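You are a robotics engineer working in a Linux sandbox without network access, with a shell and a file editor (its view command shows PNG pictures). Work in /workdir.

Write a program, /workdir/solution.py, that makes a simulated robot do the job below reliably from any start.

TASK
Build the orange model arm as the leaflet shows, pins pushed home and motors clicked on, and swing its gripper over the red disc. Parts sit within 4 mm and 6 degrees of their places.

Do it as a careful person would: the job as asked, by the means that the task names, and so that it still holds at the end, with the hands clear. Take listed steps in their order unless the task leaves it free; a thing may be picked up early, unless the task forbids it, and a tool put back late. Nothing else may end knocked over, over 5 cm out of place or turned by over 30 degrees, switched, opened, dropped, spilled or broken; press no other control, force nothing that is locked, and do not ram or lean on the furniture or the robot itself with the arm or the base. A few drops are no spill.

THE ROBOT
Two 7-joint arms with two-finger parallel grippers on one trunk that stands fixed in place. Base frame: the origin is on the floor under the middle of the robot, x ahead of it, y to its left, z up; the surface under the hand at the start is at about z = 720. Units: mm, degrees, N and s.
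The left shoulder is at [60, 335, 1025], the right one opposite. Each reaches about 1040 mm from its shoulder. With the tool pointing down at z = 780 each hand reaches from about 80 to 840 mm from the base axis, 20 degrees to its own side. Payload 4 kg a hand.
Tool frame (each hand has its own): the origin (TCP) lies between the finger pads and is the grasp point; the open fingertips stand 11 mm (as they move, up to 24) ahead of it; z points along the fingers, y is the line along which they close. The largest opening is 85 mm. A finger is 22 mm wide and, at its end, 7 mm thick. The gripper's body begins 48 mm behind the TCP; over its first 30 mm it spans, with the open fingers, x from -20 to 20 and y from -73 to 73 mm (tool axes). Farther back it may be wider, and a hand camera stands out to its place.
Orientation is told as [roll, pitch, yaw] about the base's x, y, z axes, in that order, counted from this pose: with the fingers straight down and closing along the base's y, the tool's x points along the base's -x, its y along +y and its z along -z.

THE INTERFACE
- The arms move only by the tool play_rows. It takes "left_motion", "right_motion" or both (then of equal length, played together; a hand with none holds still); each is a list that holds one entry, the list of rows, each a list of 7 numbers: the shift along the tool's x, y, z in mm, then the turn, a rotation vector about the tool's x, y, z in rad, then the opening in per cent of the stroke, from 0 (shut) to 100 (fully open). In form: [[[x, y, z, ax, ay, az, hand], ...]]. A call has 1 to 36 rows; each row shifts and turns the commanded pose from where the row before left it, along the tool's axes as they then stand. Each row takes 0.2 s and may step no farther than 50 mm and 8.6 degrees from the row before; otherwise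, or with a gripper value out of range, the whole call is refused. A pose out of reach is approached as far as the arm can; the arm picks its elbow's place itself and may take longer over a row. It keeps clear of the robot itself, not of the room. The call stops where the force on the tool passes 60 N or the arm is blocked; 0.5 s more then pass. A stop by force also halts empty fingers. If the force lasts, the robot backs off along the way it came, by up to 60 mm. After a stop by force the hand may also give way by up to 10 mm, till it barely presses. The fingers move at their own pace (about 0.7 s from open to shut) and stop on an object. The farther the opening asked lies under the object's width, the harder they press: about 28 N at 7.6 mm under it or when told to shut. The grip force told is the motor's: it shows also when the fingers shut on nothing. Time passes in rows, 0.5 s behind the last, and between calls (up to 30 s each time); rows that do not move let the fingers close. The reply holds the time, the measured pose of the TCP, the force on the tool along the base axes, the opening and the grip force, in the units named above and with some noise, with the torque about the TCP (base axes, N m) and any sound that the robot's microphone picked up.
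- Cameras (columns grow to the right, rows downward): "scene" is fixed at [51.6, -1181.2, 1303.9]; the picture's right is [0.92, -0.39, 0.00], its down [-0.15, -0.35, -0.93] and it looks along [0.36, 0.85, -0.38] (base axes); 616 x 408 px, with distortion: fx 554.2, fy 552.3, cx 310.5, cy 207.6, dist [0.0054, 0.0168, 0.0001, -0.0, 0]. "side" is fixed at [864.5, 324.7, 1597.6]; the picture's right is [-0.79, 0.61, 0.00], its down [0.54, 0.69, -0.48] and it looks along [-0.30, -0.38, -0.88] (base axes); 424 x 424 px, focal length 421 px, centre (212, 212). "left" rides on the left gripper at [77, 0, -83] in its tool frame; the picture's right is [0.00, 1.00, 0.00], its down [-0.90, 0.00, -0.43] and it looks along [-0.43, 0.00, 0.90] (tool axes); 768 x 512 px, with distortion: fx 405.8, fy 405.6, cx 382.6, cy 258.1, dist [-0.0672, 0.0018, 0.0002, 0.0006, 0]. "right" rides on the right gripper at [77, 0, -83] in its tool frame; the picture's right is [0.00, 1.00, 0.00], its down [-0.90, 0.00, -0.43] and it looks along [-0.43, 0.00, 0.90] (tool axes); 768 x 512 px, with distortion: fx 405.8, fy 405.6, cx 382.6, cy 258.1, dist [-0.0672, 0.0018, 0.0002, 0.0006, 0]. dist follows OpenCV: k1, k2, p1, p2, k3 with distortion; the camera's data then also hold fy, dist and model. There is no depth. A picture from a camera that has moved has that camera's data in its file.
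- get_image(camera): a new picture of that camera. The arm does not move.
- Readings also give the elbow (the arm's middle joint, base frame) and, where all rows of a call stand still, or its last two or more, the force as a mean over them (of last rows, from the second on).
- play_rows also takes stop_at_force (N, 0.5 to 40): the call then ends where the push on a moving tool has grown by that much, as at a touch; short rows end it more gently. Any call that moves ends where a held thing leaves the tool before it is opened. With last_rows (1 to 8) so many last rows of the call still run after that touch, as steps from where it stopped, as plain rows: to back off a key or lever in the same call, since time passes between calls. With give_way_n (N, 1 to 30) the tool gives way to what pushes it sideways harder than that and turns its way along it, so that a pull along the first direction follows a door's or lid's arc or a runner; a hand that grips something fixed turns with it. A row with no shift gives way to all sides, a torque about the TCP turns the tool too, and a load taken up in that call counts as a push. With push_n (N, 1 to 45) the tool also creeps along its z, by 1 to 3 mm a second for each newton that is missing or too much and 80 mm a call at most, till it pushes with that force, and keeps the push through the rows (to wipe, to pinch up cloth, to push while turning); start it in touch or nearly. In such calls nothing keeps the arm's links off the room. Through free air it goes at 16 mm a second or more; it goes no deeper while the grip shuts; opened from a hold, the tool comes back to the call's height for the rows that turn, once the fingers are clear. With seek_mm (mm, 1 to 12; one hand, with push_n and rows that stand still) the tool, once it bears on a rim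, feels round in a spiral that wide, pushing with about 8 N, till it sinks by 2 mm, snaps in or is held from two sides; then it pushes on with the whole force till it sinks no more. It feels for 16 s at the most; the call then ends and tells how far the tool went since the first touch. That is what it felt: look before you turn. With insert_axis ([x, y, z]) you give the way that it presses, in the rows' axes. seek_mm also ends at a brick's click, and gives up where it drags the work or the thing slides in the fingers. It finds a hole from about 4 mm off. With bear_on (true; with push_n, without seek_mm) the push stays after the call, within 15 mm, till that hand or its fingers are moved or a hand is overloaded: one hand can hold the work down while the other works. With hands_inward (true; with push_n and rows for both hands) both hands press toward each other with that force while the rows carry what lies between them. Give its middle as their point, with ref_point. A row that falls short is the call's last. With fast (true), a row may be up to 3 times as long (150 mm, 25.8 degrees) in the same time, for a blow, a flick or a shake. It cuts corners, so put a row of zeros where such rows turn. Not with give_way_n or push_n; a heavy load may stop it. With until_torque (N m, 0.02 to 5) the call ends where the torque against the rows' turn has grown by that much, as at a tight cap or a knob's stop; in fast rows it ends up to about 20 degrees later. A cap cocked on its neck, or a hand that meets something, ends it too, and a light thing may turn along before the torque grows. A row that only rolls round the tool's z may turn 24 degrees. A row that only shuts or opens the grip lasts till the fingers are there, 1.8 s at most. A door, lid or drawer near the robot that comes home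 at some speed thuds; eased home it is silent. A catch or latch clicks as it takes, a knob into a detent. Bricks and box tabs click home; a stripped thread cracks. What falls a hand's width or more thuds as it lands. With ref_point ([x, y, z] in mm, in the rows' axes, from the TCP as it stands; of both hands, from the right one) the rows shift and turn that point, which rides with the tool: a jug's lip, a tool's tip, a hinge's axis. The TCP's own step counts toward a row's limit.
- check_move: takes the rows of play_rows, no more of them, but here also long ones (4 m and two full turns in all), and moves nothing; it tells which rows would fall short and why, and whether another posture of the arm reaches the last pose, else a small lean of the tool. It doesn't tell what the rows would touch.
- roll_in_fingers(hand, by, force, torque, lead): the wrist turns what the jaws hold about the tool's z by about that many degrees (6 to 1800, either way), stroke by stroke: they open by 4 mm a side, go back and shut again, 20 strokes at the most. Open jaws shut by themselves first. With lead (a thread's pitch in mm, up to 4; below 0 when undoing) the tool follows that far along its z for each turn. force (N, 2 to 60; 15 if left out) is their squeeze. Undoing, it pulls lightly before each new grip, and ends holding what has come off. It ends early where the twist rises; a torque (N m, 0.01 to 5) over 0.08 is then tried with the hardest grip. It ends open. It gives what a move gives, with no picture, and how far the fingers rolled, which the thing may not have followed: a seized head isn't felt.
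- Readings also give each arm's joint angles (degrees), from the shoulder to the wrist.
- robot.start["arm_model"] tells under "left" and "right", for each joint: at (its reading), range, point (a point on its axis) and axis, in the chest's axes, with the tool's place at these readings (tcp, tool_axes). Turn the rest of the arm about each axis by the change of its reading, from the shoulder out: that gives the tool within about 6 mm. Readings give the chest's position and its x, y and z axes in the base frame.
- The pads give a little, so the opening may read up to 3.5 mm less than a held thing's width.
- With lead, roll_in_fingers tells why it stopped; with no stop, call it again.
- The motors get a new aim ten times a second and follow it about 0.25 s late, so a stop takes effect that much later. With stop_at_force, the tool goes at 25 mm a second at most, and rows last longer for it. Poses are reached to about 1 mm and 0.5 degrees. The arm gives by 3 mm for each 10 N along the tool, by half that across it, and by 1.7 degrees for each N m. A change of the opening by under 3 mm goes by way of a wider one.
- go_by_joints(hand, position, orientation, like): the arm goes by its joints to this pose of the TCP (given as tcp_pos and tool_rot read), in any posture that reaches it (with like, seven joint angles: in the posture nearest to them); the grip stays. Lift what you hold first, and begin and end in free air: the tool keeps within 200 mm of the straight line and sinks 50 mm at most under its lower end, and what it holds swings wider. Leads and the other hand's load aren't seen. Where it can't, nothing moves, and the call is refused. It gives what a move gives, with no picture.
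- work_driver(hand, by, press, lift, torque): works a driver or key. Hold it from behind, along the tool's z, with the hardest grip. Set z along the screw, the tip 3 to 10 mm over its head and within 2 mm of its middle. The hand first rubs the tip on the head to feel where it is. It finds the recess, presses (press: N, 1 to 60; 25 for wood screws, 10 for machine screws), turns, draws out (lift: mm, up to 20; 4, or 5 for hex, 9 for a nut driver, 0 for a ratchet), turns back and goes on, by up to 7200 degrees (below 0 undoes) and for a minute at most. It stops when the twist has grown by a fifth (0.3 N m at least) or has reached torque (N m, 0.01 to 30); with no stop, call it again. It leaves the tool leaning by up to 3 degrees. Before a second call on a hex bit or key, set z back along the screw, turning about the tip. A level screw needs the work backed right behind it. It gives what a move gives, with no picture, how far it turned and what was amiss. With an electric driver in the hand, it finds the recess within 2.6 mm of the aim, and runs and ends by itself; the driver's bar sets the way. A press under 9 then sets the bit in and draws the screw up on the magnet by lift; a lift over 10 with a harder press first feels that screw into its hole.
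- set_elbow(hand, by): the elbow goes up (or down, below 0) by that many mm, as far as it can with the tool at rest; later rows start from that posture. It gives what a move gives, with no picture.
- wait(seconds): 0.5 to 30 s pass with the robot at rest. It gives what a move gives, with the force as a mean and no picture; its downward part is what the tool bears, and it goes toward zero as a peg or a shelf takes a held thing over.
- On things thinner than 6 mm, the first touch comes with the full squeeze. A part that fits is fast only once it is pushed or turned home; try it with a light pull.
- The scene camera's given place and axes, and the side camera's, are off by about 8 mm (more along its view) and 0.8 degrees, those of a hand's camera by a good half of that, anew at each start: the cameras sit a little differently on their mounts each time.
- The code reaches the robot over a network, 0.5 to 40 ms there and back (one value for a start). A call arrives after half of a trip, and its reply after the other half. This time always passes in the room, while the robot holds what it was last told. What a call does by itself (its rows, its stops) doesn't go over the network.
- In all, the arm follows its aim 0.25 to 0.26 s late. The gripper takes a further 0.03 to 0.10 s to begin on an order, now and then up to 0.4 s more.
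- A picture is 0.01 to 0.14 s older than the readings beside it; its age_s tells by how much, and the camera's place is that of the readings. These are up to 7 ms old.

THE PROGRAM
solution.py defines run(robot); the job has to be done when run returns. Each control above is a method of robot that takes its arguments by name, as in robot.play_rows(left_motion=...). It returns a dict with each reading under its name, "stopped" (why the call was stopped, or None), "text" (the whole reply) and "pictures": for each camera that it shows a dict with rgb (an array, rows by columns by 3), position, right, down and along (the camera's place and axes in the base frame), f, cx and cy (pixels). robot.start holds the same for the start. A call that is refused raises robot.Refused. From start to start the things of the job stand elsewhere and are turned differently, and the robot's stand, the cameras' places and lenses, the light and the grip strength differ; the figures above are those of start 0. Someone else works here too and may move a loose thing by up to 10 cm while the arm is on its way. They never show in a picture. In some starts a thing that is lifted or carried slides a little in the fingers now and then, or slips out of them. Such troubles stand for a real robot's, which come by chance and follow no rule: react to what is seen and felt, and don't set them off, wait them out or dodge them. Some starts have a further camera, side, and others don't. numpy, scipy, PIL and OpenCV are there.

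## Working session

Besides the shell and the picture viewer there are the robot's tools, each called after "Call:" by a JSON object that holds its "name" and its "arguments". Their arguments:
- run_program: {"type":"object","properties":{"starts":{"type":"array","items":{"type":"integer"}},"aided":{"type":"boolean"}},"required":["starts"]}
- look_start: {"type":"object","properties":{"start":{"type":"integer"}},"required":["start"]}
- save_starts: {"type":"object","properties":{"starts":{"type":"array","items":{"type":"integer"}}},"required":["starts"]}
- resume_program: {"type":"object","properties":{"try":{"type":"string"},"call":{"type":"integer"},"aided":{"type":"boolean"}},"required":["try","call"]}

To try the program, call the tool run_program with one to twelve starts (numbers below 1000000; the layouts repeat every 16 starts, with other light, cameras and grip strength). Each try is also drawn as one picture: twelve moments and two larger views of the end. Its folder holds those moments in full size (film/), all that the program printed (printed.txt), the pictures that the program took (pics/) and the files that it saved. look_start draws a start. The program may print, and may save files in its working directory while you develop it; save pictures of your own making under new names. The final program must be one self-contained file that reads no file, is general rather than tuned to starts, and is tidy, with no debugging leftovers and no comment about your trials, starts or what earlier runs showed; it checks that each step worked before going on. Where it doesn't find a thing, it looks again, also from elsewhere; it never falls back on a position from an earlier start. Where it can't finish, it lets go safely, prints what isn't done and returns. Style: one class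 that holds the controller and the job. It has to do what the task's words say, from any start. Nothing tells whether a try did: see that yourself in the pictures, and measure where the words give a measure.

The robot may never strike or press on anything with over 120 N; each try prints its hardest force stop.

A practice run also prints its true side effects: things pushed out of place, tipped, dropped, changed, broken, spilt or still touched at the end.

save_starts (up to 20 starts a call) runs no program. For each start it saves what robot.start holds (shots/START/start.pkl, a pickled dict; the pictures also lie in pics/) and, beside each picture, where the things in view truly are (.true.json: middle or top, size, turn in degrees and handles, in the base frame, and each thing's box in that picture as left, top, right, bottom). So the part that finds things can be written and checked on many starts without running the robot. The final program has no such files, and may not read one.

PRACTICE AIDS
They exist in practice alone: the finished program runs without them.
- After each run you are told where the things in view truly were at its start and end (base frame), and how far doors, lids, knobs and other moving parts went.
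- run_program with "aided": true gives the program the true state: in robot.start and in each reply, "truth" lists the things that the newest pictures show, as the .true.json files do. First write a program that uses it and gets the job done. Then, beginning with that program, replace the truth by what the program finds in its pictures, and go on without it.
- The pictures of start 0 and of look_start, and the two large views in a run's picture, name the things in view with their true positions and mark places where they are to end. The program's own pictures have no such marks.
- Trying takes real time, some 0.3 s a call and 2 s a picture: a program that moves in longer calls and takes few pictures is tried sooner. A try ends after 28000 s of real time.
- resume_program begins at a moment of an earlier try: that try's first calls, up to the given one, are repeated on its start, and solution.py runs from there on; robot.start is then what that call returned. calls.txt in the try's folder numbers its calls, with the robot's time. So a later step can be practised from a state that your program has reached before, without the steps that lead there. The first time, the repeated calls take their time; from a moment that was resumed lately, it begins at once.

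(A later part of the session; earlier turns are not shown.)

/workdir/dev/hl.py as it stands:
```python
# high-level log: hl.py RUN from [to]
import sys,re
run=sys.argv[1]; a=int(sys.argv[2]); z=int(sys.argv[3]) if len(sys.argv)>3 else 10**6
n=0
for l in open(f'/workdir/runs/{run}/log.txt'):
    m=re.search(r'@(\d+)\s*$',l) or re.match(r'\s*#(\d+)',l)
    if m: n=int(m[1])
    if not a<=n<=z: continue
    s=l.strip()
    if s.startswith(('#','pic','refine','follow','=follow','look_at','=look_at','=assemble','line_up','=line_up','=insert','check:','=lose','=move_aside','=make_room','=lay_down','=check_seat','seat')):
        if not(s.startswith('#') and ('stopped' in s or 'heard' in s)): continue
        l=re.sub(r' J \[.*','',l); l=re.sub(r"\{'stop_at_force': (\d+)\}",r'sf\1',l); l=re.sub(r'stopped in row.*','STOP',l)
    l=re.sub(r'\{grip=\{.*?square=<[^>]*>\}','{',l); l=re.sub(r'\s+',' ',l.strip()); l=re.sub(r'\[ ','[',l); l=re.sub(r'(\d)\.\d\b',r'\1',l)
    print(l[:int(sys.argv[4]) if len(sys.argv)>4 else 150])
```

Call:
{"name": "run_program", "arguments": {"starts": [80,81,82,83,84,85,86,87,88,89,90,91]}}

```text
start 80: the program ran to its end; ended at 1263 s after 734 calls; force stops 0; side effects: none; picture: runs/028_start80/film.png
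truly, at the start (base frame, mm): disc post middle [402.0, -77.0, 754.0], turned -27.0 degrees; disc cradle middle [429.0, -250.0, 730.0], turned 20.0 degrees; model disc middle [586.0, -274.0, 729.0], turned -32.0 degrees; arm pedestal middle [382.0, 0.0, 743.0], turned -17.0 degrees; arm turret middle [437.0, 197.0, 748.0], turned -50.0 degrees; lower arm middle [829.0, 142.0, 734.0], turned 159.0 degrees; joint pin middle [666.0, 215.0, 740.0], turned -90.0 degrees; forearm middle [690.0, -289.0, 742.0], turned -104.0 degrees; joint pin middle [665.0, 145.0, 739.0], turned -90.0 degrees; model gripper middle [711.0, -93.0, 760.0], turned 111.0 degrees; cable conduit middle [476.0, -407.0, 743.0], turned -37.0 degrees; model motor middle [451.0, 17.0, 735.0], turned 142.0 degrees; model motor middle [507.0, -258.0, 735.0], turned -147.0 degrees; green plug middle [550.0, -518.0, 728.0], turned -90.0 degrees; green lead middle [443.0, -555.0, 723.0]
truly, at the end (base frame, mm): disc post middle [576.0, -135.0, 764.0], turned -176.0 degrees; disc cradle middle [576.0, -135.0, 800.0], turned -33.0 degrees; model disc middle [576.0, -135.0, 813.0], turned 56.0 degrees; arm pedestal middle [576.0, 10.0, 753.0], turned 29.0 degrees; arm turret middle [577.0, 18.0, 782.0], turned -90.0 degrees; lower arm middle [576.0, 13.0, 847.0], turned -90.0 degrees; joint pin middle [568.0, 6.0, 797.0], turned -93.0 degrees; forearm middle [576.0, -37.0, 907.0], turned -90.0 degrees; joint pin middle [568.0, 19.0, 897.0], turned -90.0 degrees; model gripper middle [576.0, -135.0, 889.0], turned -90.0 degrees; cable conduit middle [576.0, -59.0, 934.0], turned -90.0 degrees; model motor middle [577.0, 42.0, 793.0], turned -135.0 degrees; model motor middle [577.0, 20.0, 936.0],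 turned 168.0 degrees; green lead middle [443.0, -555.0, 723.0]; green plug middle [550.0, -518.0, 728.0], turned -90.0 degrees; green plug middle [550.0, -592.0, 728.0], turned -90.0 degrees
DROP post 3 34 [433. -87. 807.]
DROP turret 1 22 [445. 187. 889.]
The turret slipped out of the fingers.
DROP cradle 12 26 [ 521. -178.  856.]
The cradle slipped out of the fingers.
The black motor slipped out of the fingers.
DROP forearm 6 21 [ 688. -202.  971.]
The forearm slipped out of the fingers.
The arm is built, and its gripper hangs over the disc.
built 13 real 2187 robot 1602

start 81: the program ran to its end; ended at 1644 s after 1054 calls; force stops 0; side effects: none; picture: runs/028_start81/film.png
truly, at the start (base frame, mm): disc post middle [700.0, -406.0, 754.0], turned 8.0 degrees; disc cradle middle [620.0, -450.0, 730.0], turned 62.0 degrees; model disc middle [740.0, -310.0, 729.0], turned -52.0 degrees; arm pedestal middle [488.0, -2.0, 743.0], turned 36.0 degrees; arm turret middle [799.0, -30.0, 748.0], turned 16.0 degrees; lower arm middle [862.0, 136.0, 734.0], turned 21.0 degrees; joint pin middle [766.0, 165.0, 740.0], turned -90.0 degrees; forearm middle [828.0, -333.0, 742.0], turned -93.0 degrees; joint pin middle [765.0, 95.0, 739.0], turned -90.0 degrees; model gripper middle [742.0, 221.0, 760.0], turned -154.0 degrees; cable conduit middle [527.0, -182.0, 743.0], turned -161.0 degrees; model motor middle [529.0, 129.0, 735.0], turned -153.0 degrees; model motor middle [606.0, 109.0, 735.0], turned -100.0 degrees
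truly, at the end (base frame, mm): disc post middle [676.0, -185.0, 764.0], turned 135.0 degrees; disc cradle middle [676.0, -185.0, 800.0], turned -100.0 degrees; model disc middle [677.0, -185.0, 813.0], turned 165.0 degrees; arm pedestal middle [676.0, -40.0, 753.0], turned 69.0 degrees; arm turret middle [677.0, -31.0, 782.0], turned -90.0 degrees; lower arm middle [676.0, -37.0, 847.0], turned -89.0 degrees; joint pin middle [668.0, -43.0, 797.0], turned -85.0 degrees; forearm middle [677.0, -87.0, 907.0], turned -90.0 degrees; joint pin middle [668.0, -30.0, 897.0], turned -93.0 degrees; model gripper middle [677.0, -185.0, 889.0], turned -90.0 degrees; cable conduit middle [677.0, -109.0, 934.0], turned -90.0 degrees; model motor middle [676.0, -8.0, 793.0], turned -155.0 degrees; model motor middle [677.0, -30.0, 936.0], turned -66.0 degrees; green lead middle [543.0, -605.0, 723.0]; green plug middle [650.0, -568.0, 728.0], turned -90.0 degrees; planet gear middle [656.0, 610.0, 736.0], turned -90.0 degrees
DROP cradle 1 45 [ 620. -450.  855.]
The cradle slipped out of the fingers.
DROP disc 6 21 [ 717. -266.  866.]
The disc slipped out of the fingers.
DROP lower arm 12 20 [636. -43. 863.]
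The lower arm slipped out of the fingers.
DROP elbow pin 0 18 [742. 111. 790.]
The elbow pin slipped out of the fingers.
The arm is built, and its gripper hangs over the disc.
built 13 real 3084 robot 2338

start 82: the program ran to its end; ended at 1326 s after 766 calls; force stops 0; side effects: none; picture: runs/028_start82/film.png
truly, at the start (base frame, mm): disc post middle [469.0, -101.0, 754.0], turned 162.0 degrees; disc cradle middle [389.0, -406.0, 730.0], turned 103.0 degrees; model disc middle [501.0, -508.0, 729.0], turned -94.0 degrees; arm pedestal middle [469.0, 31.0, 743.0], turned 79.0 degrees; arm turret middle [469.0, 150.0, 748.0], turned -31.0 degrees; lower arm middle [624.0, 188.0, 734.0], turned 70.0 degrees; joint pin middle [666.0, 115.0, 740.0], turned -90.0 degrees; forearm middle [692.0, -451.0, 742.0], turned 6.0 degrees; joint pin middle [665.0, 45.0, 739.0], turned -90.0 degrees; model gripper middle [383.0, 122.0, 760.0], turned -4.0 degrees; cable conduit middle [409.0, -149.0, 743.0], turned 179.0 degrees; model motor middle [424.0, -40.0, 735.0], turned 94.0 degrees; model motor middle [603.0, 128.0, 735.0], turned 15.0 degrees; planet gear middle [556.0, 560.0, 736.0], turned -90.0 degrees; model arm leaflet middle [864.0, -155.0, 853.0], turned -79.0 degrees; planet gear middle [646.0, 560.0, 736.0], turned -68.0 degrees
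truly, at the end (base frame, mm): disc post middle [576.0, -235.0, 764.0], turned 66.0 degrees; disc cradle middle [576.0, -235.0, 800.0], turned 123.0 degrees; model disc middle [577.0, -235.0, 813.0], turned 146.0 degrees; arm pedestal middle [576.0, -90.0, 753.0], turned -80.0 degrees; arm turret middle [577.0, -82.0, 782.0], turned -90.0 degrees; lower arm middle [577.0, -87.0, 847.0], turned 90.0 degrees; joint pin middle [568.0, -93.0, 796.0], turned -93.0 degrees; forearm middle [576.0, -137.0, 907.0], turned -90.0 degrees; joint pin middle [568.0, -80.0, 897.0], turned -92.0 degrees; model gripper middle [576.0, -235.0, 889.0], turned 90.0 degrees; cable conduit middle [576.0, -159.0, 934.0], turned -90.0 degrees; model motor middle [577.0, -58.0, 793.0], turned -84.0 degrees; model motor middle [577.0, -80.0, 936.0], turned -43.0 degrees; planet gear middle [556.0, 560.0, 736.0], turned -90.0 degrees; green lead middle [443.0, -655.0, 723.0]; green plug middle [550.0, -618.0, 728.0], turned -90.0 degrees
DROP pedestal 28 50 [543. -53. 838.]
The pedestal slipped out of the fingers.
DROP post 2 19 [ 489. -125.  830.]
The post slipped out of the fingers.
DROP lower arm 2 27 [624. 188. 862.]
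The lower arm slipped out of the fingers.
DROP forearm 6 31 [ 633. -437.  972.]
The forearm slipped out of the fingers.
The arm is built, and its gripper hangs over the disc.
built 13 real 2485 robot 1779

start 83: the program ran to its end; ended at 1315 s after 637 calls; force stops 0; side effects: none; picture: runs/028_start83/film.png
truly, at the start (base frame, mm): disc post middle [584.0, -266.0, 754.0], turned -67.0 degrees; disc cradle middle [567.0, -177.0, 730.0], turned -33.0 degrees; model disc middle [471.0, -104.0, 729.0], turned -122.0 degrees; arm pedestal middle [392.0, 157.0, 743.0], turned 0.0 degrees; arm turret middle [414.0, 352.0, 748.0], turned -6.0 degrees; lower arm middle [470.0, 75.0, 734.0], turned -177.0 degrees; joint pin middle [665.0, 315.0, 740.0], turned -90.0 degrees; forearm middle [683.0, 60.0, 742.0], turned 98.0 degrees; joint pin middle [665.0, 245.0, 739.0], turned -90.0 degrees; model gripper middle [500.0, 165.0, 760.0], turned -60.0 degrees; cable conduit middle [595.0, -338.0, 743.0], turned -35.0 degrees; model motor middle [481.0, 241.0, 735.0], turned 46.0 degrees; model motor middle [478.0, -180.0, 735.0], turned -168.0 degrees; green plug middle [550.0, -418.0, 728.0], turned -90.0 degrees; green lead middle [443.0, -455.0, 723.0]; green plug middle [550.0, -492.0, 728.0], turned -90.0 degrees
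truly, at the end (base frame, mm): disc post middle [576.0, -35.0, 764.0], turned 154.0 degrees; disc cradle middle [576.0, -35.0, 800.0], turned -154.0 degrees; model disc middle [576.0, -34.0, 813.0], turned 2.0 degrees; arm pedestal middle [576.0, 111.0, 753.0], turned -92.0 degrees; arm turret middle [580.0, 118.0, 782.0], turned -118.0 degrees; lower arm middle [578.0, 113.0, 848.0], turned 62.0 degrees; joint pin middle [565.0, 110.0, 796.0], turned -117.0 degrees; forearm middle [555.0, 69.0, 908.0], turned -117.0 degrees; joint pin middle [664.0, 262.0, 739.0], turned -86.0 degrees; model gripper middle [443.0, 299.0, 760.0], turned -179.0 degrees; cable conduit middle [595.0, -338.0, 743.0], turned -35.0 degrees; model motor middle [591.0, 138.0, 793.0], turned 60.0 degrees; model motor middle [581.0, 119.0, 936.0], turned -167.0 degrees; green lead middle [443.0, -455.0, 723.0]; yellow lead middle [443.0, -590.0, 723.0]; green plug middle [550.0, -492.0, 728.0], turned -90.0 degrees
DROP turret 7 28 [473. 274. 890.]
The turret slipped out of the fingers.
DROP lower arm 3 12 [473. -48. 849.]
The lower arm slipped out of the fingers.
DROP forearm 25 46 [ 620.   80. 1007.]
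The forearm slipped out of the fingers.
DROP elbow pin 1 24 [671. 309. 844.]
The elbow pin slipped out of the fingers.
Stopped: the elbow pin was not found.
Not done: the elbow pin; the conduit; the gripper; the swing over the disc.
built 10 real 2399 robot 1556

start 84: the program ran to its end; ended at 1253 s after 752 calls; force stops 0; side effects: none; picture: runs/028_start84/film.png
truly, at the start (base frame, mm): disc post middle [707.0, -39.0, 754.0], turned -15.0 degrees; disc cradle middle [463.0, -346.0, 730.0], turned -86.0 degrees; model disc middle [425.0, -214.0, 729.0], turned 166.0 degrees; arm pedestal middle [389.0, 210.0, 743.0], turned -95.0 degrees; arm turret middle [489.0, 151.0, 748.0], turned -12.0 degrees; lower arm middle [490.0, -34.0, 734.0], turned 3.0 degrees; joint pin middle [666.0, 215.0, 740.0], turned -90.0 degrees; forearm middle [692.0, -196.0, 742.0], turned -117.0 degrees; joint pin middle [665.0, 145.0, 739.0], turned -90.0 degrees; model gripper middle [712.0, 52.0, 760.0], turned -11.0 degrees; cable conduit middle [403.0, -62.0, 743.0], turned 49.0 degrees; model motor middle [427.0, 27.0, 735.0], turned 79.0 degrees; model motor middle [556.0, -232.0, 735.0], turned -30.0 degrees; green plug middle [550.0, -518.0, 728.0], turned -90.0 degrees; crank middle [746.0, 610.0, 745.0], turned 0.0 degrees; planet gear middle [556.0, 660.0, 736.0], turned -90.0 degrees
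truly, at the end (base frame, mm): disc post middle [576.0, -135.0, 764.0], turned -83.0 degrees; disc cradle middle [576.0, -135.0, 800.0], turned 61.0 degrees; model disc middle [577.0, -135.0, 813.0], turned -113.0 degrees; arm pedestal middle [576.0, 10.0, 753.0], turned -132.0 degrees; arm turret middle [577.0, 18.0, 782.0], turned -90.0 degrees; lower arm middle [576.0, 12.0, 847.0], turned 90.0 degrees; joint pin middle [568.0, 6.0, 797.0], turned -91.0 degrees; forearm middle [577.0, -38.0, 907.0], turned -90.0 degrees; joint pin middle [568.0, 19.0, 897.0], turned -90.0 degrees; model gripper middle [577.0, -136.0, 889.0], turned -90.0 degrees; cable conduit middle [576.0, -59.0, 934.0], turned 90.0 degrees; model motor middle [577.0, 42.0, 793.0], turned 14.0 degrees; model motor middle [577.0, 19.0, 936.0], turned -89.0 degrees; green lead middle [443.0, -555.0, 723.0]; green plug middle [550.0, -518.0, 728.0], turned -90.0 degrees; green plug middle [550.0, -592.0, 728.0], turned -90.0 degrees
DROP pedestal 8 22 [508.  83. 838.]
The pedestal slipped out of the fingers.
DROP turret 0 27 [501. 148. 860.]
The turret slipped out of the fingers.
DROP cradle 8 17 [ 560. -165.  856.]
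The cradle slipped out of the fingers.
DROP conduit 0 63 [401. -64. 864.]
The conduit slipped out of the fingers.
The arm is built, and its gripper hangs over the disc.
built 13 real 2135 robot 1646

start 85: the program ran to its end; ended at 1108 s after 676 calls; force stops 0; side effects: none; picture: runs/028_start85/film.png
truly, at the start (base frame, mm): disc post middle [513.0, -90.0, 754.0], turned 50.0 degrees; disc cradle middle [756.0, -153.0, 730.0], turned 8.0 degrees; model disc middle [488.0, -312.0, 729.0], turned 111.0 degrees; arm pedestal middle [516.0, 114.0, 743.0], turned 54.0 degrees; arm turret middle [495.0, -8.0, 748.0], turned 11.0 degrees; lower arm middle [774.0, -9.0, 734.0], turned -142.0 degrees; joint pin middle [716.0, 215.0, 740.0], turned -90.0 degrees; forearm middle [679.0, -335.0, 742.0], turned 76.0 degrees; joint pin middle [715.0, 145.0, 739.0], turned -90.0 degrees; model gripper middle [492.0, 190.0, 760.0], turned -21.0 degrees; cable conduit middle [597.0, -280.0, 743.0], turned 79.0 degrees; model motor middle [510.0, 299.0, 735.0], turned 20.0 degrees; model motor middle [490.0, -244.0, 735.0], turned 163.0 degrees; green plug middle [600.0, -518.0, 728.0], turned -90.0 degrees
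truly, at the end (base frame, mm): disc post middle [626.0, -135.0, 764.0], turned 171.0 degrees; disc cradle middle [625.0, -134.0, 800.0], turned -69.0 degrees; model disc middle [625.0, -134.0, 813.0], turned 104.0 degrees; arm pedestal middle [626.0, 10.0, 753.0], turned -94.0 degrees; arm turret middle [627.0, 19.0, 782.0], turned -90.0 degrees; lower arm middle [626.0, 13.0, 847.0], turned 90.0 degrees; joint pin middle [617.0, 7.0, 796.0], turned 69.0 degrees; forearm middle [626.0, -37.0, 907.0], turned -90.0 degrees; joint pin middle [618.0, 20.0, 897.0], turned -91.0 degrees; model gripper middle [626.0, -135.0, 889.0], turned -90.0 degrees; cable conduit middle [626.0, -58.0, 934.0], turned 90.0 degrees; model motor middle [627.0, 42.0, 793.0], turned 37.0 degrees; model motor middle [627.0, 20.0, 936.0], turned -94.0 degrees; green lead middle [493.0, -555.0, 723.0]; green plug middle [600.0, -518.0, 728.0], turned -90.0 degrees; green plug middle [600.0, -592.0, 728.0], turned -90.0 degrees
DROP turret 24 43 [586.   3. 860.]
The turret slipped out of the fingers.
DROP cradle 4 14 [ 689. -149.  858.]
The cradle slipped out of the fingers.
DROP shoulder pin 10 17 [545.  51. 819.]
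The shoulder pin slipped out of the fingers.
DROP forearm 28 41 [635. -54. 977.]
The forearm slipped out of the fingers.
The arm is built, and its gripper hangs over the disc.
built 13 real 1989 robot 1493

start 86: the program ran to its end; ended at 782 s after 284 calls; force stops 0; side effects: none; picture: runs/028_start86/film.png
truly, at the start (base frame, mm): disc post middle [428.0, -20.0, 754.0], turned -83.0 degrees; disc cradle middle [452.0, -190.0, 730.0], turned -41.0 degrees; model disc middle [531.0, -346.0, 729.0], turned -24.0 degrees; arm pedestal middle [756.0, 61.0, 743.0], turned -60.0 degrees; arm turret middle [497.0, 230.0, 748.0], turned 98.0 degrees; lower arm middle [497.0, 47.0, 734.0], turned -109.0 degrees; joint pin middle [716.0, 265.0, 740.0], turned -90.0 degrees; forearm middle [749.0, -187.0, 742.0], turned -79.0 degrees; joint pin middle [715.0, 195.0, 739.0], turned -90.0 degrees; model gripper middle [558.0, 333.0, 760.0], turned 33.0 degrees; cable conduit middle [650.0, -356.0, 743.0], turned 62.0 degrees; model motor middle [454.0, 17.0, 735.0], turned -2.0 degrees; model motor middle [453.0, -87.0, 735.0], turned -78.0 degrees
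truly, at the end (base frame, mm): disc post middle [626.0, -85.0, 764.0], turned -116.0 degrees; disc cradle middle [626.0, -86.0, 800.0], turned -176.0 degrees; model disc middle [531.0, -346.0, 729.0], turned -24.0 degrees; arm pedestal middle [626.0, 60.0, 753.0], turned -92.0 degrees; arm turret middle [630.0, 67.0, 782.0], turned -115.0 degrees; lower arm middle [497.0, 47.0, 734.0], turned -109.0 degrees; joint pin middle [716.0, 265.0, 740.0], turned -90.0 degrees; forearm middle [749.0, -187.0, 742.0], turned -79.0 degrees; joint pin middle [715.0, 195.0, 739.0], turned -90.0 degrees; model gripper middle [558.0, 333.0, 760.0], turned 33.0 degrees; cable conduit middle [650.0, -356.0, 743.0], turned 62.0 degrees; model motor middle [502.0, 38.0, 763.0], turned -11.0 degrees; model motor middle [453.0, -87.0, 735.0], turned -78.0 degrees; green lead middle [493.0, -505.0, 723.0]; yellow lead middle [493.0, -640.0, 723.0]; green plug middle [600.0, -542.0, 728.0], turned -90.0 degrees
DROP black motor 5 18 [547.  53. 878.]
The black motor slipped out of the fingers.
Stopped: the black motor was not found.
Not done: the black motor; the disc; the lower arm; the shoulder pin; the forearm; the blue motor; the elbow pin; the conduit; the gripper; the swing over the disc.
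built 4 real 1606 robot 806

start 87: the program ran to its end; ended at 1060 s after 660 calls; force stops 0; side effects: none; picture: runs/028_start87/film.png
truly, at the start (base frame, mm): disc post middle [636.0, -260.0, 754.0], turned -152.0 degrees; disc cradle middle [604.0, -377.0, 730.0], turned 47.0 degrees; model disc middle [501.0, -332.0, 729.0], turned 95.0 degrees; arm pedestal middle [416.0, 77.0, 743.0], turned 103.0 degrees; arm turret middle [455.0, 291.0, 748.0], turned -177.0 degrees; lower arm middle [765.0, 213.0, 734.0], turned 44.0 degrees; joint pin middle [666.0, 215.0, 740.0], turned -90.0 degrees; forearm middle [724.0, -230.0, 742.0], turned -104.0 degrees; joint pin middle [665.0, 145.0, 739.0], turned -90.0 degrees; model gripper middle [552.0, 306.0, 760.0], turned 151.0 degrees; cable conduit middle [414.0, -81.0, 743.0], turned 1.0 degrees; model motor middle [729.0, 31.0, 735.0], turned -92.0 degrees; model motor middle [685.0, 38.0, 735.0], turned 1.0 degrees
truly, at the end (base frame, mm): disc post middle [576.0, -134.0, 764.0], turned -149.0 degrees; disc cradle middle [576.0, -134.0, 800.0], turned -105.0 degrees; model disc middle [576.0, -135.0, 813.0], turned -116.0 degrees; arm pedestal middle [576.0, 10.0, 753.0], turned -47.0 degrees; arm turret middle [577.0, 18.0, 782.0], turned -91.0 degrees; lower arm middle [576.0, 13.0, 847.0], turned -91.0 degrees; joint pin middle [568.0, 6.0, 797.0], turned -91.0 degrees; forearm middle [576.0, -37.0, 907.0], turned -91.0 degrees; joint pin middle [568.0, 20.0, 897.0], turned -90.0 degrees; model gripper middle [575.0, -136.0, 889.0], turned 89.0 degrees; cable conduit middle [576.0, -59.0, 934.0], turned 89.0 degrees; model motor middle [577.0, 42.0, 793.0], turned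 -145.0 degrees; model motor middle [577.0, 20.0, 936.0], turned -92.0 degrees; green lead middle [443.0, -555.0, 723.0]; green plug middle [550.0, -518.0, 728.0], turned -90.0 degrees; green plug middle [550.0, -592.0, 728.0], turned -90.0 degrees
DROP cradle 3 44 [ 603. -370.  856.]
The cradle slipped out of the fingers.
DROP disc 5 28 [ 512. -299.  865.]
The disc slipped out of the fingers.
DROP forearm 4 22 [ 643. -163.  883.]
The forearm slipped out of the fingers.
DROP conduit 11 56 [ 433.  -76. 1002.]
The conduit slipped out of the fingers.
The arm is built, and its gripper hangs over the disc.
built 13 real 1890 robot 1400

start 88: the program ran to its end; ended at 606 s after 282 calls; force stops 0; side effects: am disc on the floor; picture: runs/028_start88/film.png
truly, at the start (base frame, mm): disc post middle [415.0, -146.0, 754.0], turned -152.0 degrees; disc cradle middle [391.0, -331.0, 730.0], turned 61.0 degrees; model disc middle [415.0, -455.0, 729.0], turned 101.0 degrees; arm pedestal middle [451.0, 126.0, 743.0], turned -88.0 degrees; arm turret middle [406.0, 224.0, 748.0], turned 96.0 degrees; lower arm middle [389.0, -1.0, 734.0], turned 85.0 degrees; joint pin middle [666.0, 165.0, 740.0], turned -90.0 degrees; forearm middle [671.0, -302.0, 742.0], turned -90.0 degrees; joint pin middle [665.0, 95.0, 739.0], turned -90.0 degrees; model gripper middle [542.0, -272.0, 760.0], turned -91.0 degrees; cable conduit middle [738.0, -257.0, 743.0], turned 124.0 degrees; model motor middle [378.0, -77.0, 735.0], turned -178.0 degrees; model motor middle [695.0, -147.0, 735.0], turned 41.0 degrees; green plug middle [550.0, -568.0, 728.0], turned -90.0 degrees; green lead middle [443.0, -605.0, 723.0]; green plug middle [550.0, -642.0, 728.0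], turned -90.0 degrees
truly, at the end (base frame, mm): disc post middle [576.0, -185.0, 764.0], turned -120.0 degrees; disc cradle middle [576.0, -184.0, 800.0], turned -46.0 degrees; model disc middle [413.0, -744.0, 9.0], turned -50.0 degrees; arm pedestal middle [576.0, -40.0, 753.0], turned -115.0 degrees; arm turret middle [580.0, -32.0, 782.0], turned -115.0 degrees; lower arm middle [385.0, 0.0, 734.0], turned 84.0 degrees; joint pin middle [666.0, 165.0, 740.0], turned -90.0 degrees; forearm middle [671.0, -302.0, 742.0], turned -90.0 degrees; joint pin middle [665.0, 95.0, 739.0], turned -90.0 degrees; model gripper middle [542.0, -272.0, 760.0], turned -91.0 degrees; cable conduit middle [738.0, -257.0, 743.0], turned 124.0 degrees; model motor middle [590.0, -11.0, 793.0], turned -35.0 degrees; model motor middle [695.0, -147.0, 735.0], turned 41.0 degrees; green lead middle [443.0, -605.0, 723.0]; green plug middle [550.0, -568.0, 728.0], turned -90.0 degrees; planet gear middle [556.0, 610.0, 736.0], turned -90.0 degrees
DROP pedestal 14 31 [535.  15. 869.]
The pedestal slipped out of the fingers.
DROP disc 2 19 [ 415. -455.  865.]
The disc slipped out of the fingers.
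Stopped: the disc was not found.
Not done: the disc; the lower arm; the shoulder pin; the forearm; the blue motor; the elbow pin; the conduit; the gripper; the swing over the disc.
built 5 real 1208 robot 687

start 89: the program ran to its end; ended at 1260 s after 572 calls; force stops 0; side effects: am motor2 on the floor; picture: runs/028_start89/film.png
truly, at the start (base frame, mm): disc post middle [668.0, -336.0, 754.0], turned -128.0 degrees; disc cradle middle [766.0, -380.0, 730.0], turned 58.0 degrees; model disc middle [494.0, -297.0, 729.0], turned -123.0 degrees; arm pedestal middle [455.0, 205.0, 743.0], turned 32.0 degrees; arm turret middle [395.0, 307.0, 748.0], turned 8.0 degrees; lower arm middle [692.0, 41.0, 735.0], turned 76.0 degrees; joint pin middle [666.0, 215.0, 740.0], turned -90.0 degrees; forearm middle [683.0, -132.0, 742.0], turned -109.0 degrees; joint pin middle [665.0, 145.0, 739.0], turned -90.0 degrees; model gripper middle [688.0, 280.0, 760.0], turned 76.0 degrees; cable conduit middle [422.0, -213.0, 743.0], turned 175.0 degrees; model motor middle [474.0, -50.0, 735.0], turned -150.0 degrees; model motor middle [465.0, 84.0, 735.0], turned -121.0 degrees; model arm leaflet middle [902.0, -98.0, 853.0], turned -95.0 degrees
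truly, at the end (base frame, mm): disc post middle [576.0, -135.0, 764.0], turned 86.0 degrees; disc cradle middle [576.0, -135.0, 800.0], turned 18.0 degrees; model disc middle [576.0, -134.0, 813.0], turned 61.0 degrees; arm pedestal middle [576.0, 10.0, 753.0], turned -61.0 degrees; arm turret middle [580.0, 18.0, 782.0], turned -117.0 degrees; lower arm middle [578.0, 14.0, 848.0], turned 63.0 degrees; joint pin middle [566.0, 11.0, 797.0], turned -117.0 degrees; forearm middle [556.0, -29.0, 909.0], turned -117.0 degrees; joint pin middle [665.0, 145.0, 739.0], turned -90.0 degrees; model gripper middle [688.0, 280.0, 760.0], turned 76.0 degrees; cable conduit middle [422.0, -213.0, 743.0], turned 176.0 degrees; model motor middle [591.0, 39.0, 793.0], turned 6.0 degrees; model motor middle [735.0, -664.0, 12.0], turned 47.0 degrees; green lead middle [443.0, -555.0, 723.0]; green plug middle [550.0, -518.0, 728.0], turned -90.0 degrees; green plug middle [550.0, -592.0, 728.0], turned -90.0 degrees
DROP pedestal 15 52 [495. 140. 869.]
The pedestal slipped out of the fingers.
DROP lower arm 12 28 [566. -17. 890.]
The lower arm slipped out of the fingers.
DROP forearm 5 18 [704. -84. 978.]
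The forearm slipped out of the fingers.
DROP blue motor 6 37 [470.  81. 993.]
The blue motor slipped out of the fingers.
Stopped: the blue motor was not found.
Not done: the blue motor; the elbow pin; the conduit; the gripper; the swing over the disc.
built 9 real 2358 robot 1436

start 90: the program ran to its end; ended at 1251 s after 697 calls; force stops 0; side effects: none; picture: runs/028_start90/film.png
truly, at the start (base frame, mm): disc post middle [692.0, -42.0, 754.0], turned -68.0 degrees; disc cradle middle [504.0, -540.0, 730.0], turned -30.0 degrees; model disc middle [502.0, -433.0, 729.0], turned 33.0 degrees; arm pedestal middle [433.0, 106.0, 743.0], turned 86.0 degrees; arm turret middle [714.0, 188.0, 748.0], turned -167.0 degrees; lower arm middle [398.0, -29.0, 734.0], turned -36.0 degrees; joint pin middle [666.0, 115.0, 740.0], turned -90.0 degrees; forearm middle [681.0, -325.0, 742.0], turned 70.0 degrees; joint pin middle [665.0, 45.0, 739.0], turned -90.0 degrees; model gripper middle [737.0, -111.0, 760.0], turned -165.0 degrees; cable conduit middle [411.0, -206.0, 743.0], turned 128.0 degrees; model motor middle [494.0, -194.0, 735.0], turned 84.0 degrees; model motor middle [397.0, -442.0, 735.0], turned 137.0 degrees
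truly, at the end (base frame, mm): disc post middle [576.0, -235.0, 764.0], turned 50.0 degrees; disc cradle middle [577.0, -235.0, 800.0], turned 39.0 degrees; model disc middle [576.0, -236.0, 813.0], turned -75.0 degrees; arm pedestal middle [576.0, -90.0, 753.0], turned -77.0 degrees; arm turret middle [576.0, -81.0, 782.0], turned -90.0 degrees; lower arm middle [576.0, -87.0, 847.0], turned 90.0 degrees; joint pin middle [567.0, -93.0, 796.0], turned -90.0 degrees; forearm middle [576.0, -137.0, 907.0], turned -90.0 degrees; joint pin middle [568.0, -80.0, 897.0], turned -96.0 degrees; model gripper middle [577.0, -235.0, 889.0], turned -90.0 degrees; cable conduit middle [576.0, -159.0, 934.0], turned -89.0 degrees; model motor middle [577.0, -58.0, 793.0], turned 169.0 degrees; model motor middle [576.0, -80.0, 936.0], turned -27.0 degrees; planet gear middle [556.0, 560.0, 736.0], turned -90.0 degrees; sun gear middle [556.0, 650.0, 753.0], turned -90.0 degrees; green plug middle [550.0, -618.0, 728.0], turned -90.0 degrees
DROP pedestal 1 18 [433. 106. 838.]
The pedestal slipped out of the fingers.
DROP turret 8 21 [616.  -1. 891.]
The turret slipped out of the fingers.
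DROP cradle 0 36 [ 504. -540.  828.]
The cradle slipped out of the fingers.
The blue motor slipped out of the fingers.
DROP elbow pin 4 67 [679. -62. 935.]
The elbow pin slipped out of the fingers.
The arm is built, and its gripper hangs over the disc.
built 13 real 2230 robot 1584

start 91: the program ran to its end; ended at 1715 s after 1069 calls; force stops 0; side effects: none; picture: runs/028_start91/film.png
truly, at the start (base frame, mm): disc post middle [487.0, -400.0, 754.0], turned -11.0 degrees; disc cradle middle [549.0, -309.0, 730.0], turned -165.0 degrees; model disc middle [669.0, -291.0, 729.0], turned 116.0 degrees; arm pedestal middle [726.0, 282.0, 743.0], turned 9.0 degrees; arm turret middle [523.0, 299.0, 748.0], turned 32.0 degrees; lower arm middle [526.0, 19.0, 734.0], turned 13.0 degrees; joint pin middle [716.0, 215.0, 740.0], turned -90.0 degrees; forearm middle [785.0, -273.0, 742.0], turned -79.0 degrees; joint pin middle [715.0, 145.0, 739.0], turned -90.0 degrees; model gripper middle [455.0, 54.0, 760.0], turned -47.0 degrees; cable conduit middle [527.0, 166.0, 743.0], turned 57.0 degrees; model motor middle [437.0, 228.0, 735.0], turned -150.0 degrees; model motor middle [512.0, -208.0, 735.0], turned 101.0 degrees; green plug middle [600.0, -518.0, 728.0], turned -90.0 degrees; green lead middle [493.0, -555.0, 723.0]
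truly, at the end (base frame, mm): disc post middle [626.0, -135.0, 764.0], turned 53.0 degrees; disc cradle middle [626.0, -135.0, 800.0], turned -120.0 degrees; model disc middle [627.0, -134.0, 813.0], turned -113.0 degrees; arm pedestal middle [626.0, 10.0, 753.0], turned -38.0 degrees; arm turret middle [627.0, 19.0, 782.0], turned -90.0 degrees; lower arm middle [626.0, 13.0, 847.0], turned 91.0 degrees; joint pin middle [618.0, 6.0, 797.0], turned -88.0 degrees; forearm middle [627.0, -37.0, 907.0], turned -90.0 degrees; joint pin middle [618.0, 20.0, 897.0], turned -91.0 degrees; model gripper middle [627.0, -135.0, 889.0], turned -90.0 degrees; cable conduit middle [627.0, -59.0, 934.0], turned -90.0 degrees; model motor middle [627.0, 42.0, 793.0], turned 42.0 degrees; model motor middle [627.0, 20.0, 936.0], turned -151.0 degrees; green lead middle [493.0, -555.0, 723.0]; green plug middle [600.0, -518.0, 728.0], turned -90.0 degrees; green plug middle [600.0, -592.0, 728.0], turned -90.0 degrees
DROP pedestal 7 21 [663. 112. 868.]
The pedestal slipped out of the fingers.
DROP post 29 49 [ 585. -213.  831.]
The post slipped out of the fingers.
DROP turret 22 43 [593. 113. 889.]
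The turret slipped out of the fingers.
DROP disc 25 54 [ 645. -211.  865.]
The disc slipped out of the fingers.
The arm is built, and its gripper hangs over the disc.
built 13 real 3156 robot 2457
```

```bash
cd /workdir; python3 dev/hl.py 028_start83 545 700 170 | tail -32; echo; python3 dev/hl.py 028_start86 190 300 170 | tail -32; ls runs/028_start83 | grep '^v[56]' | tail -26 | tr '\n' ' '; echo; ls runs/028_start86 | grep '^v[12]' | tail -24 | tr '\n' ' '
```

```text
recognise( elbow pin [v541r v548l] ) = {pose=<[526 225 730] [-180. 77 59]> score=0.33 share=1.00} cpu 5
recognise( elbow pin [v548l v555r] ) = {pose=<[336 451. 730] [175 90. 178]> score=0.43 share=1.00} cpu 8
recognise( elbow pin [v548l v555r v561l] ) = {pose=<[871 328 730] [3 90. 66]> score=0.36 share=1.00} cpu 6
recognise( elbow pin [v561l v564l] ) = {pose=<[648 261 736] [-0. -0. 0]> score=0.54 share=1.00} cpu 5
recognise( elbow pin [v561l v564l v567l] ) = {pose=<[648 261 736] [-0. -0. -0]> score=0.48 share=1.41} cpu 6
recognise( elbow pin [v567l v573r] ) = {pose=<[980 423 730] [10. 90. -78]> score=0.41 share=1.00} cpu 7
recognise( elbow pin [v567l v573r v579l] ) = {pose=<[580 174 732] [36 89 26. ]> score=0.38 share=1.00} cpu 6
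recognise( elbow pin [v579l v585r] ) = {pose=<[988 450. 730] [-180. 77 -3]> score=0.38 share=1.00} cpu 3
recognise( elbow pin [v579l v585r v588r] ) = {pose=<[988 450. 730] [-180. 77 -3]> score=0.38 share=1.00} cpu 3
recognise( elbow pin [v588r v594l] ) = {pose=<[471 81 730] [-2. 90. 77]> score=0.35 share=1.00} cpu 4
recognise( elbow pin [v588r v594l v597l] ) = {pose=<[531 219 736] [0. 0. -0]> score=0.29 share=1.00} cpu 8
recognise( elbow pin [v597l v600l] ) = {pose=<[648 261 736] [-0. -0. -1]> score=0.45 share=1.10} cpu 5
recognise( elbow pin [v597l v600l v603l] ) = {pose=<[648 261 736] [-0. -0. -0]> score=0.34 share=1.48} cpu 5
recognise( elbow pin [v603l v609r] ) = {pose=<[648 263 740] [-2 0 3]> score=0.27 share=1.41} cpu 3
recognise( elbow pin [v609r v615l] ) = {pose=<[881 328. 730] [-177 90. 18]> score=0.36 share=1.00} cpu 5
recognise( elbow pin [v609r v615l v618l] ) = {pose=<[642 257 730] [-180. 77 40]> score=0.32 share=1.39} cpu 5
recognise( elbow pin [v618l v624r] ) = {pose=<[627 -380 730] [168 90. -2]> score=0.41 share=0.59} cpu 3
recognise( elbow pin [v618l v624r v628r] ) = {pose=<[767 455 730] [180. 77 -12]> score=0.35 share=0.74} cpu 4
recognise( elbow pin [v628r v631r] ) = {pose=<[620 -84 739] [0 86 -172]> score=0.39 share=1.00} cpu 7
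recognise( elbow pin [v628r v631r v634r] ) = {pose=<[642 -34 730] [-180. 77 85]> score=0.29 share=0.99} cpu 5
>> Stopped: the elbow pin was not found.
>> Not done: the elbow pin; the conduit; the gripper; the swing over the disc.
>> built 10 real 2399 robot 1556

recognise( black motor [v182l v185l v191r] ) = {pose=<[883 289 732] [160 90. 24]> score=0.41 share=0.77} cpu 12
recognise( black motor [v191r v194r] ) = {pose=<[627 -58 744] [-169. 89 16]> score=0.28 share=1.25} cpu 16
recognise( black motor [v191r v194r v197r] ) = {pose=<[627 -58 744] [-169. 89 16]> score=0.28 share=1.25} cpu 14
recognise( black motor [v197r v204l] ) = {pose=<[591 233 750] [-180. -0. -178]> score=0.27 share=0.99} cpu 18
recognise( black motor [v197r v204l v207l] ) = {pose=<[386 -127 720] [0. 0. -0]> score=0.31 share=1.00} cpu 11
recognise( black motor [v207l v210l] ) = {pose=<[639 110 732. ] [-1 4 -1. ]> score=0.25 share=1.40} cpu 18
recognise( black motor [v210l v216r] ) = {pose=<[623 126 742] [-172. 90. 83]> score=0.33 share=1.00} cpu 10
recognise( black motor [v210l v216r v220r] ) = {pose=<[552 340 732] [170 90. -62]> score=0.35 share=1.00} cpu 7
recognise( black motor [v220r v223r] ) = {pose=<[576 77 730] [0. -0. 0]> score=0.35 share=0.99} cpu 7
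recognise( black motor [v220r v223r v227r] ) = {pose=<[576 77 730] [0. -0. 0]> score=0.35 share=0.99} cpu 6
recognise( black motor [v227r v233l] ) = {pose=<[656 -335 720] [-2 -2 -0]> score=0.56 share=0.62} cpu 13
recognise( black motor [v227r v233l v239r] ) = {pose=<[689 99 740] [1. 82 -177]> score=0.34 share=1.00} cpu 12
recognise( black motor [v239r v245l] ) = {pose=<[600 -56 730] [0. -0. 1.]> score=0.45 share=1.00} cpu 5
recognise( black motor [v239r v245l v248l] ) = {pose=<[600 -55 730] [0. -0. 1]> score=0.39 share=1.41} cpu 12
recognise( black motor [v248l v251l] ) = {pose=<[600 -56 730] [-3 -2 -0. ]> score=0.47 share=1.00} cpu 4
recognise( black motor [v248l v251l v257r] ) = {pose=<[555 365. 732] [-1 90. 121]> score=0.35 share=1.00} cpu 5
recognise( black motor [v257r v263l] ) = {pose=<[657. 105 740] [-130 89. 48]> score=0.42 share=0.96} cpu 7
recognise( black motor [v257r v263l v266l] ) = {pose=<[589 223 720] [-0. 0. 2]> score=0.27 share=1.06} cpu 11
recognise( black motor [v266l v272r] ) = {pose=<[622 126 742] [178 90. 73]> score=0.33 share=1.00} cpu 7
recognise( black motor [v266l v272r v275r] ) = {pose=<[622 126 742] [178 90. 73]> score=0.33 share=1.00} cpu 8
recognise( black motor [v275r v278r] ) = {pose=<[606 -62 742] [109 90. 0. ]> score=0.31 share=1.00} cpu 4
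recognise( black motor [v275r v278r v281r] ) = {pose=<[606 -62 742] [109 90. 0. ]> score=0.31 share=1.00} cpu 20
>> Stopped: the black motor was not found.
>> Not done: the black motor; the disc; the lower arm; the shoulder pin; the forearm; the blue motor; the elbow pin; the conduit; the gripper; the swing over the disc.
>> built 4 real 1606 robot 806
v515l.pkl v519l.pkl v525r.pkl v531l.pkl v537r.pkl v541r.pkl v548l.pkl v555r.pkl v561l.pkl v564l.pkl v567l.pkl v573r.pkl v579l.pkl v585r.pkl v588r.pkl v594l.pkl v597l.pkl v600l.pkl v603l.pkl v609r.pkl v615l.pkl v618l.pkl v624r.pkl v628r.pkl v631r.pkl v634r.pkl 
v182l.pkl v185l.pkl v191r.pkl v194r.pkl v197r.pkl v204l.pkl v207l.pkl v210l.pkl v216r.pkl v220r.pkl v223r.pkl v227r.pkl v233l.pkl v239r.pkl v245l.pkl v248l.pkl v251l.pkl v257r.pkl v263l.pkl v266l.pkl v272r.pkl v275r.pkl v278r.pkl v281r.pkl 
```

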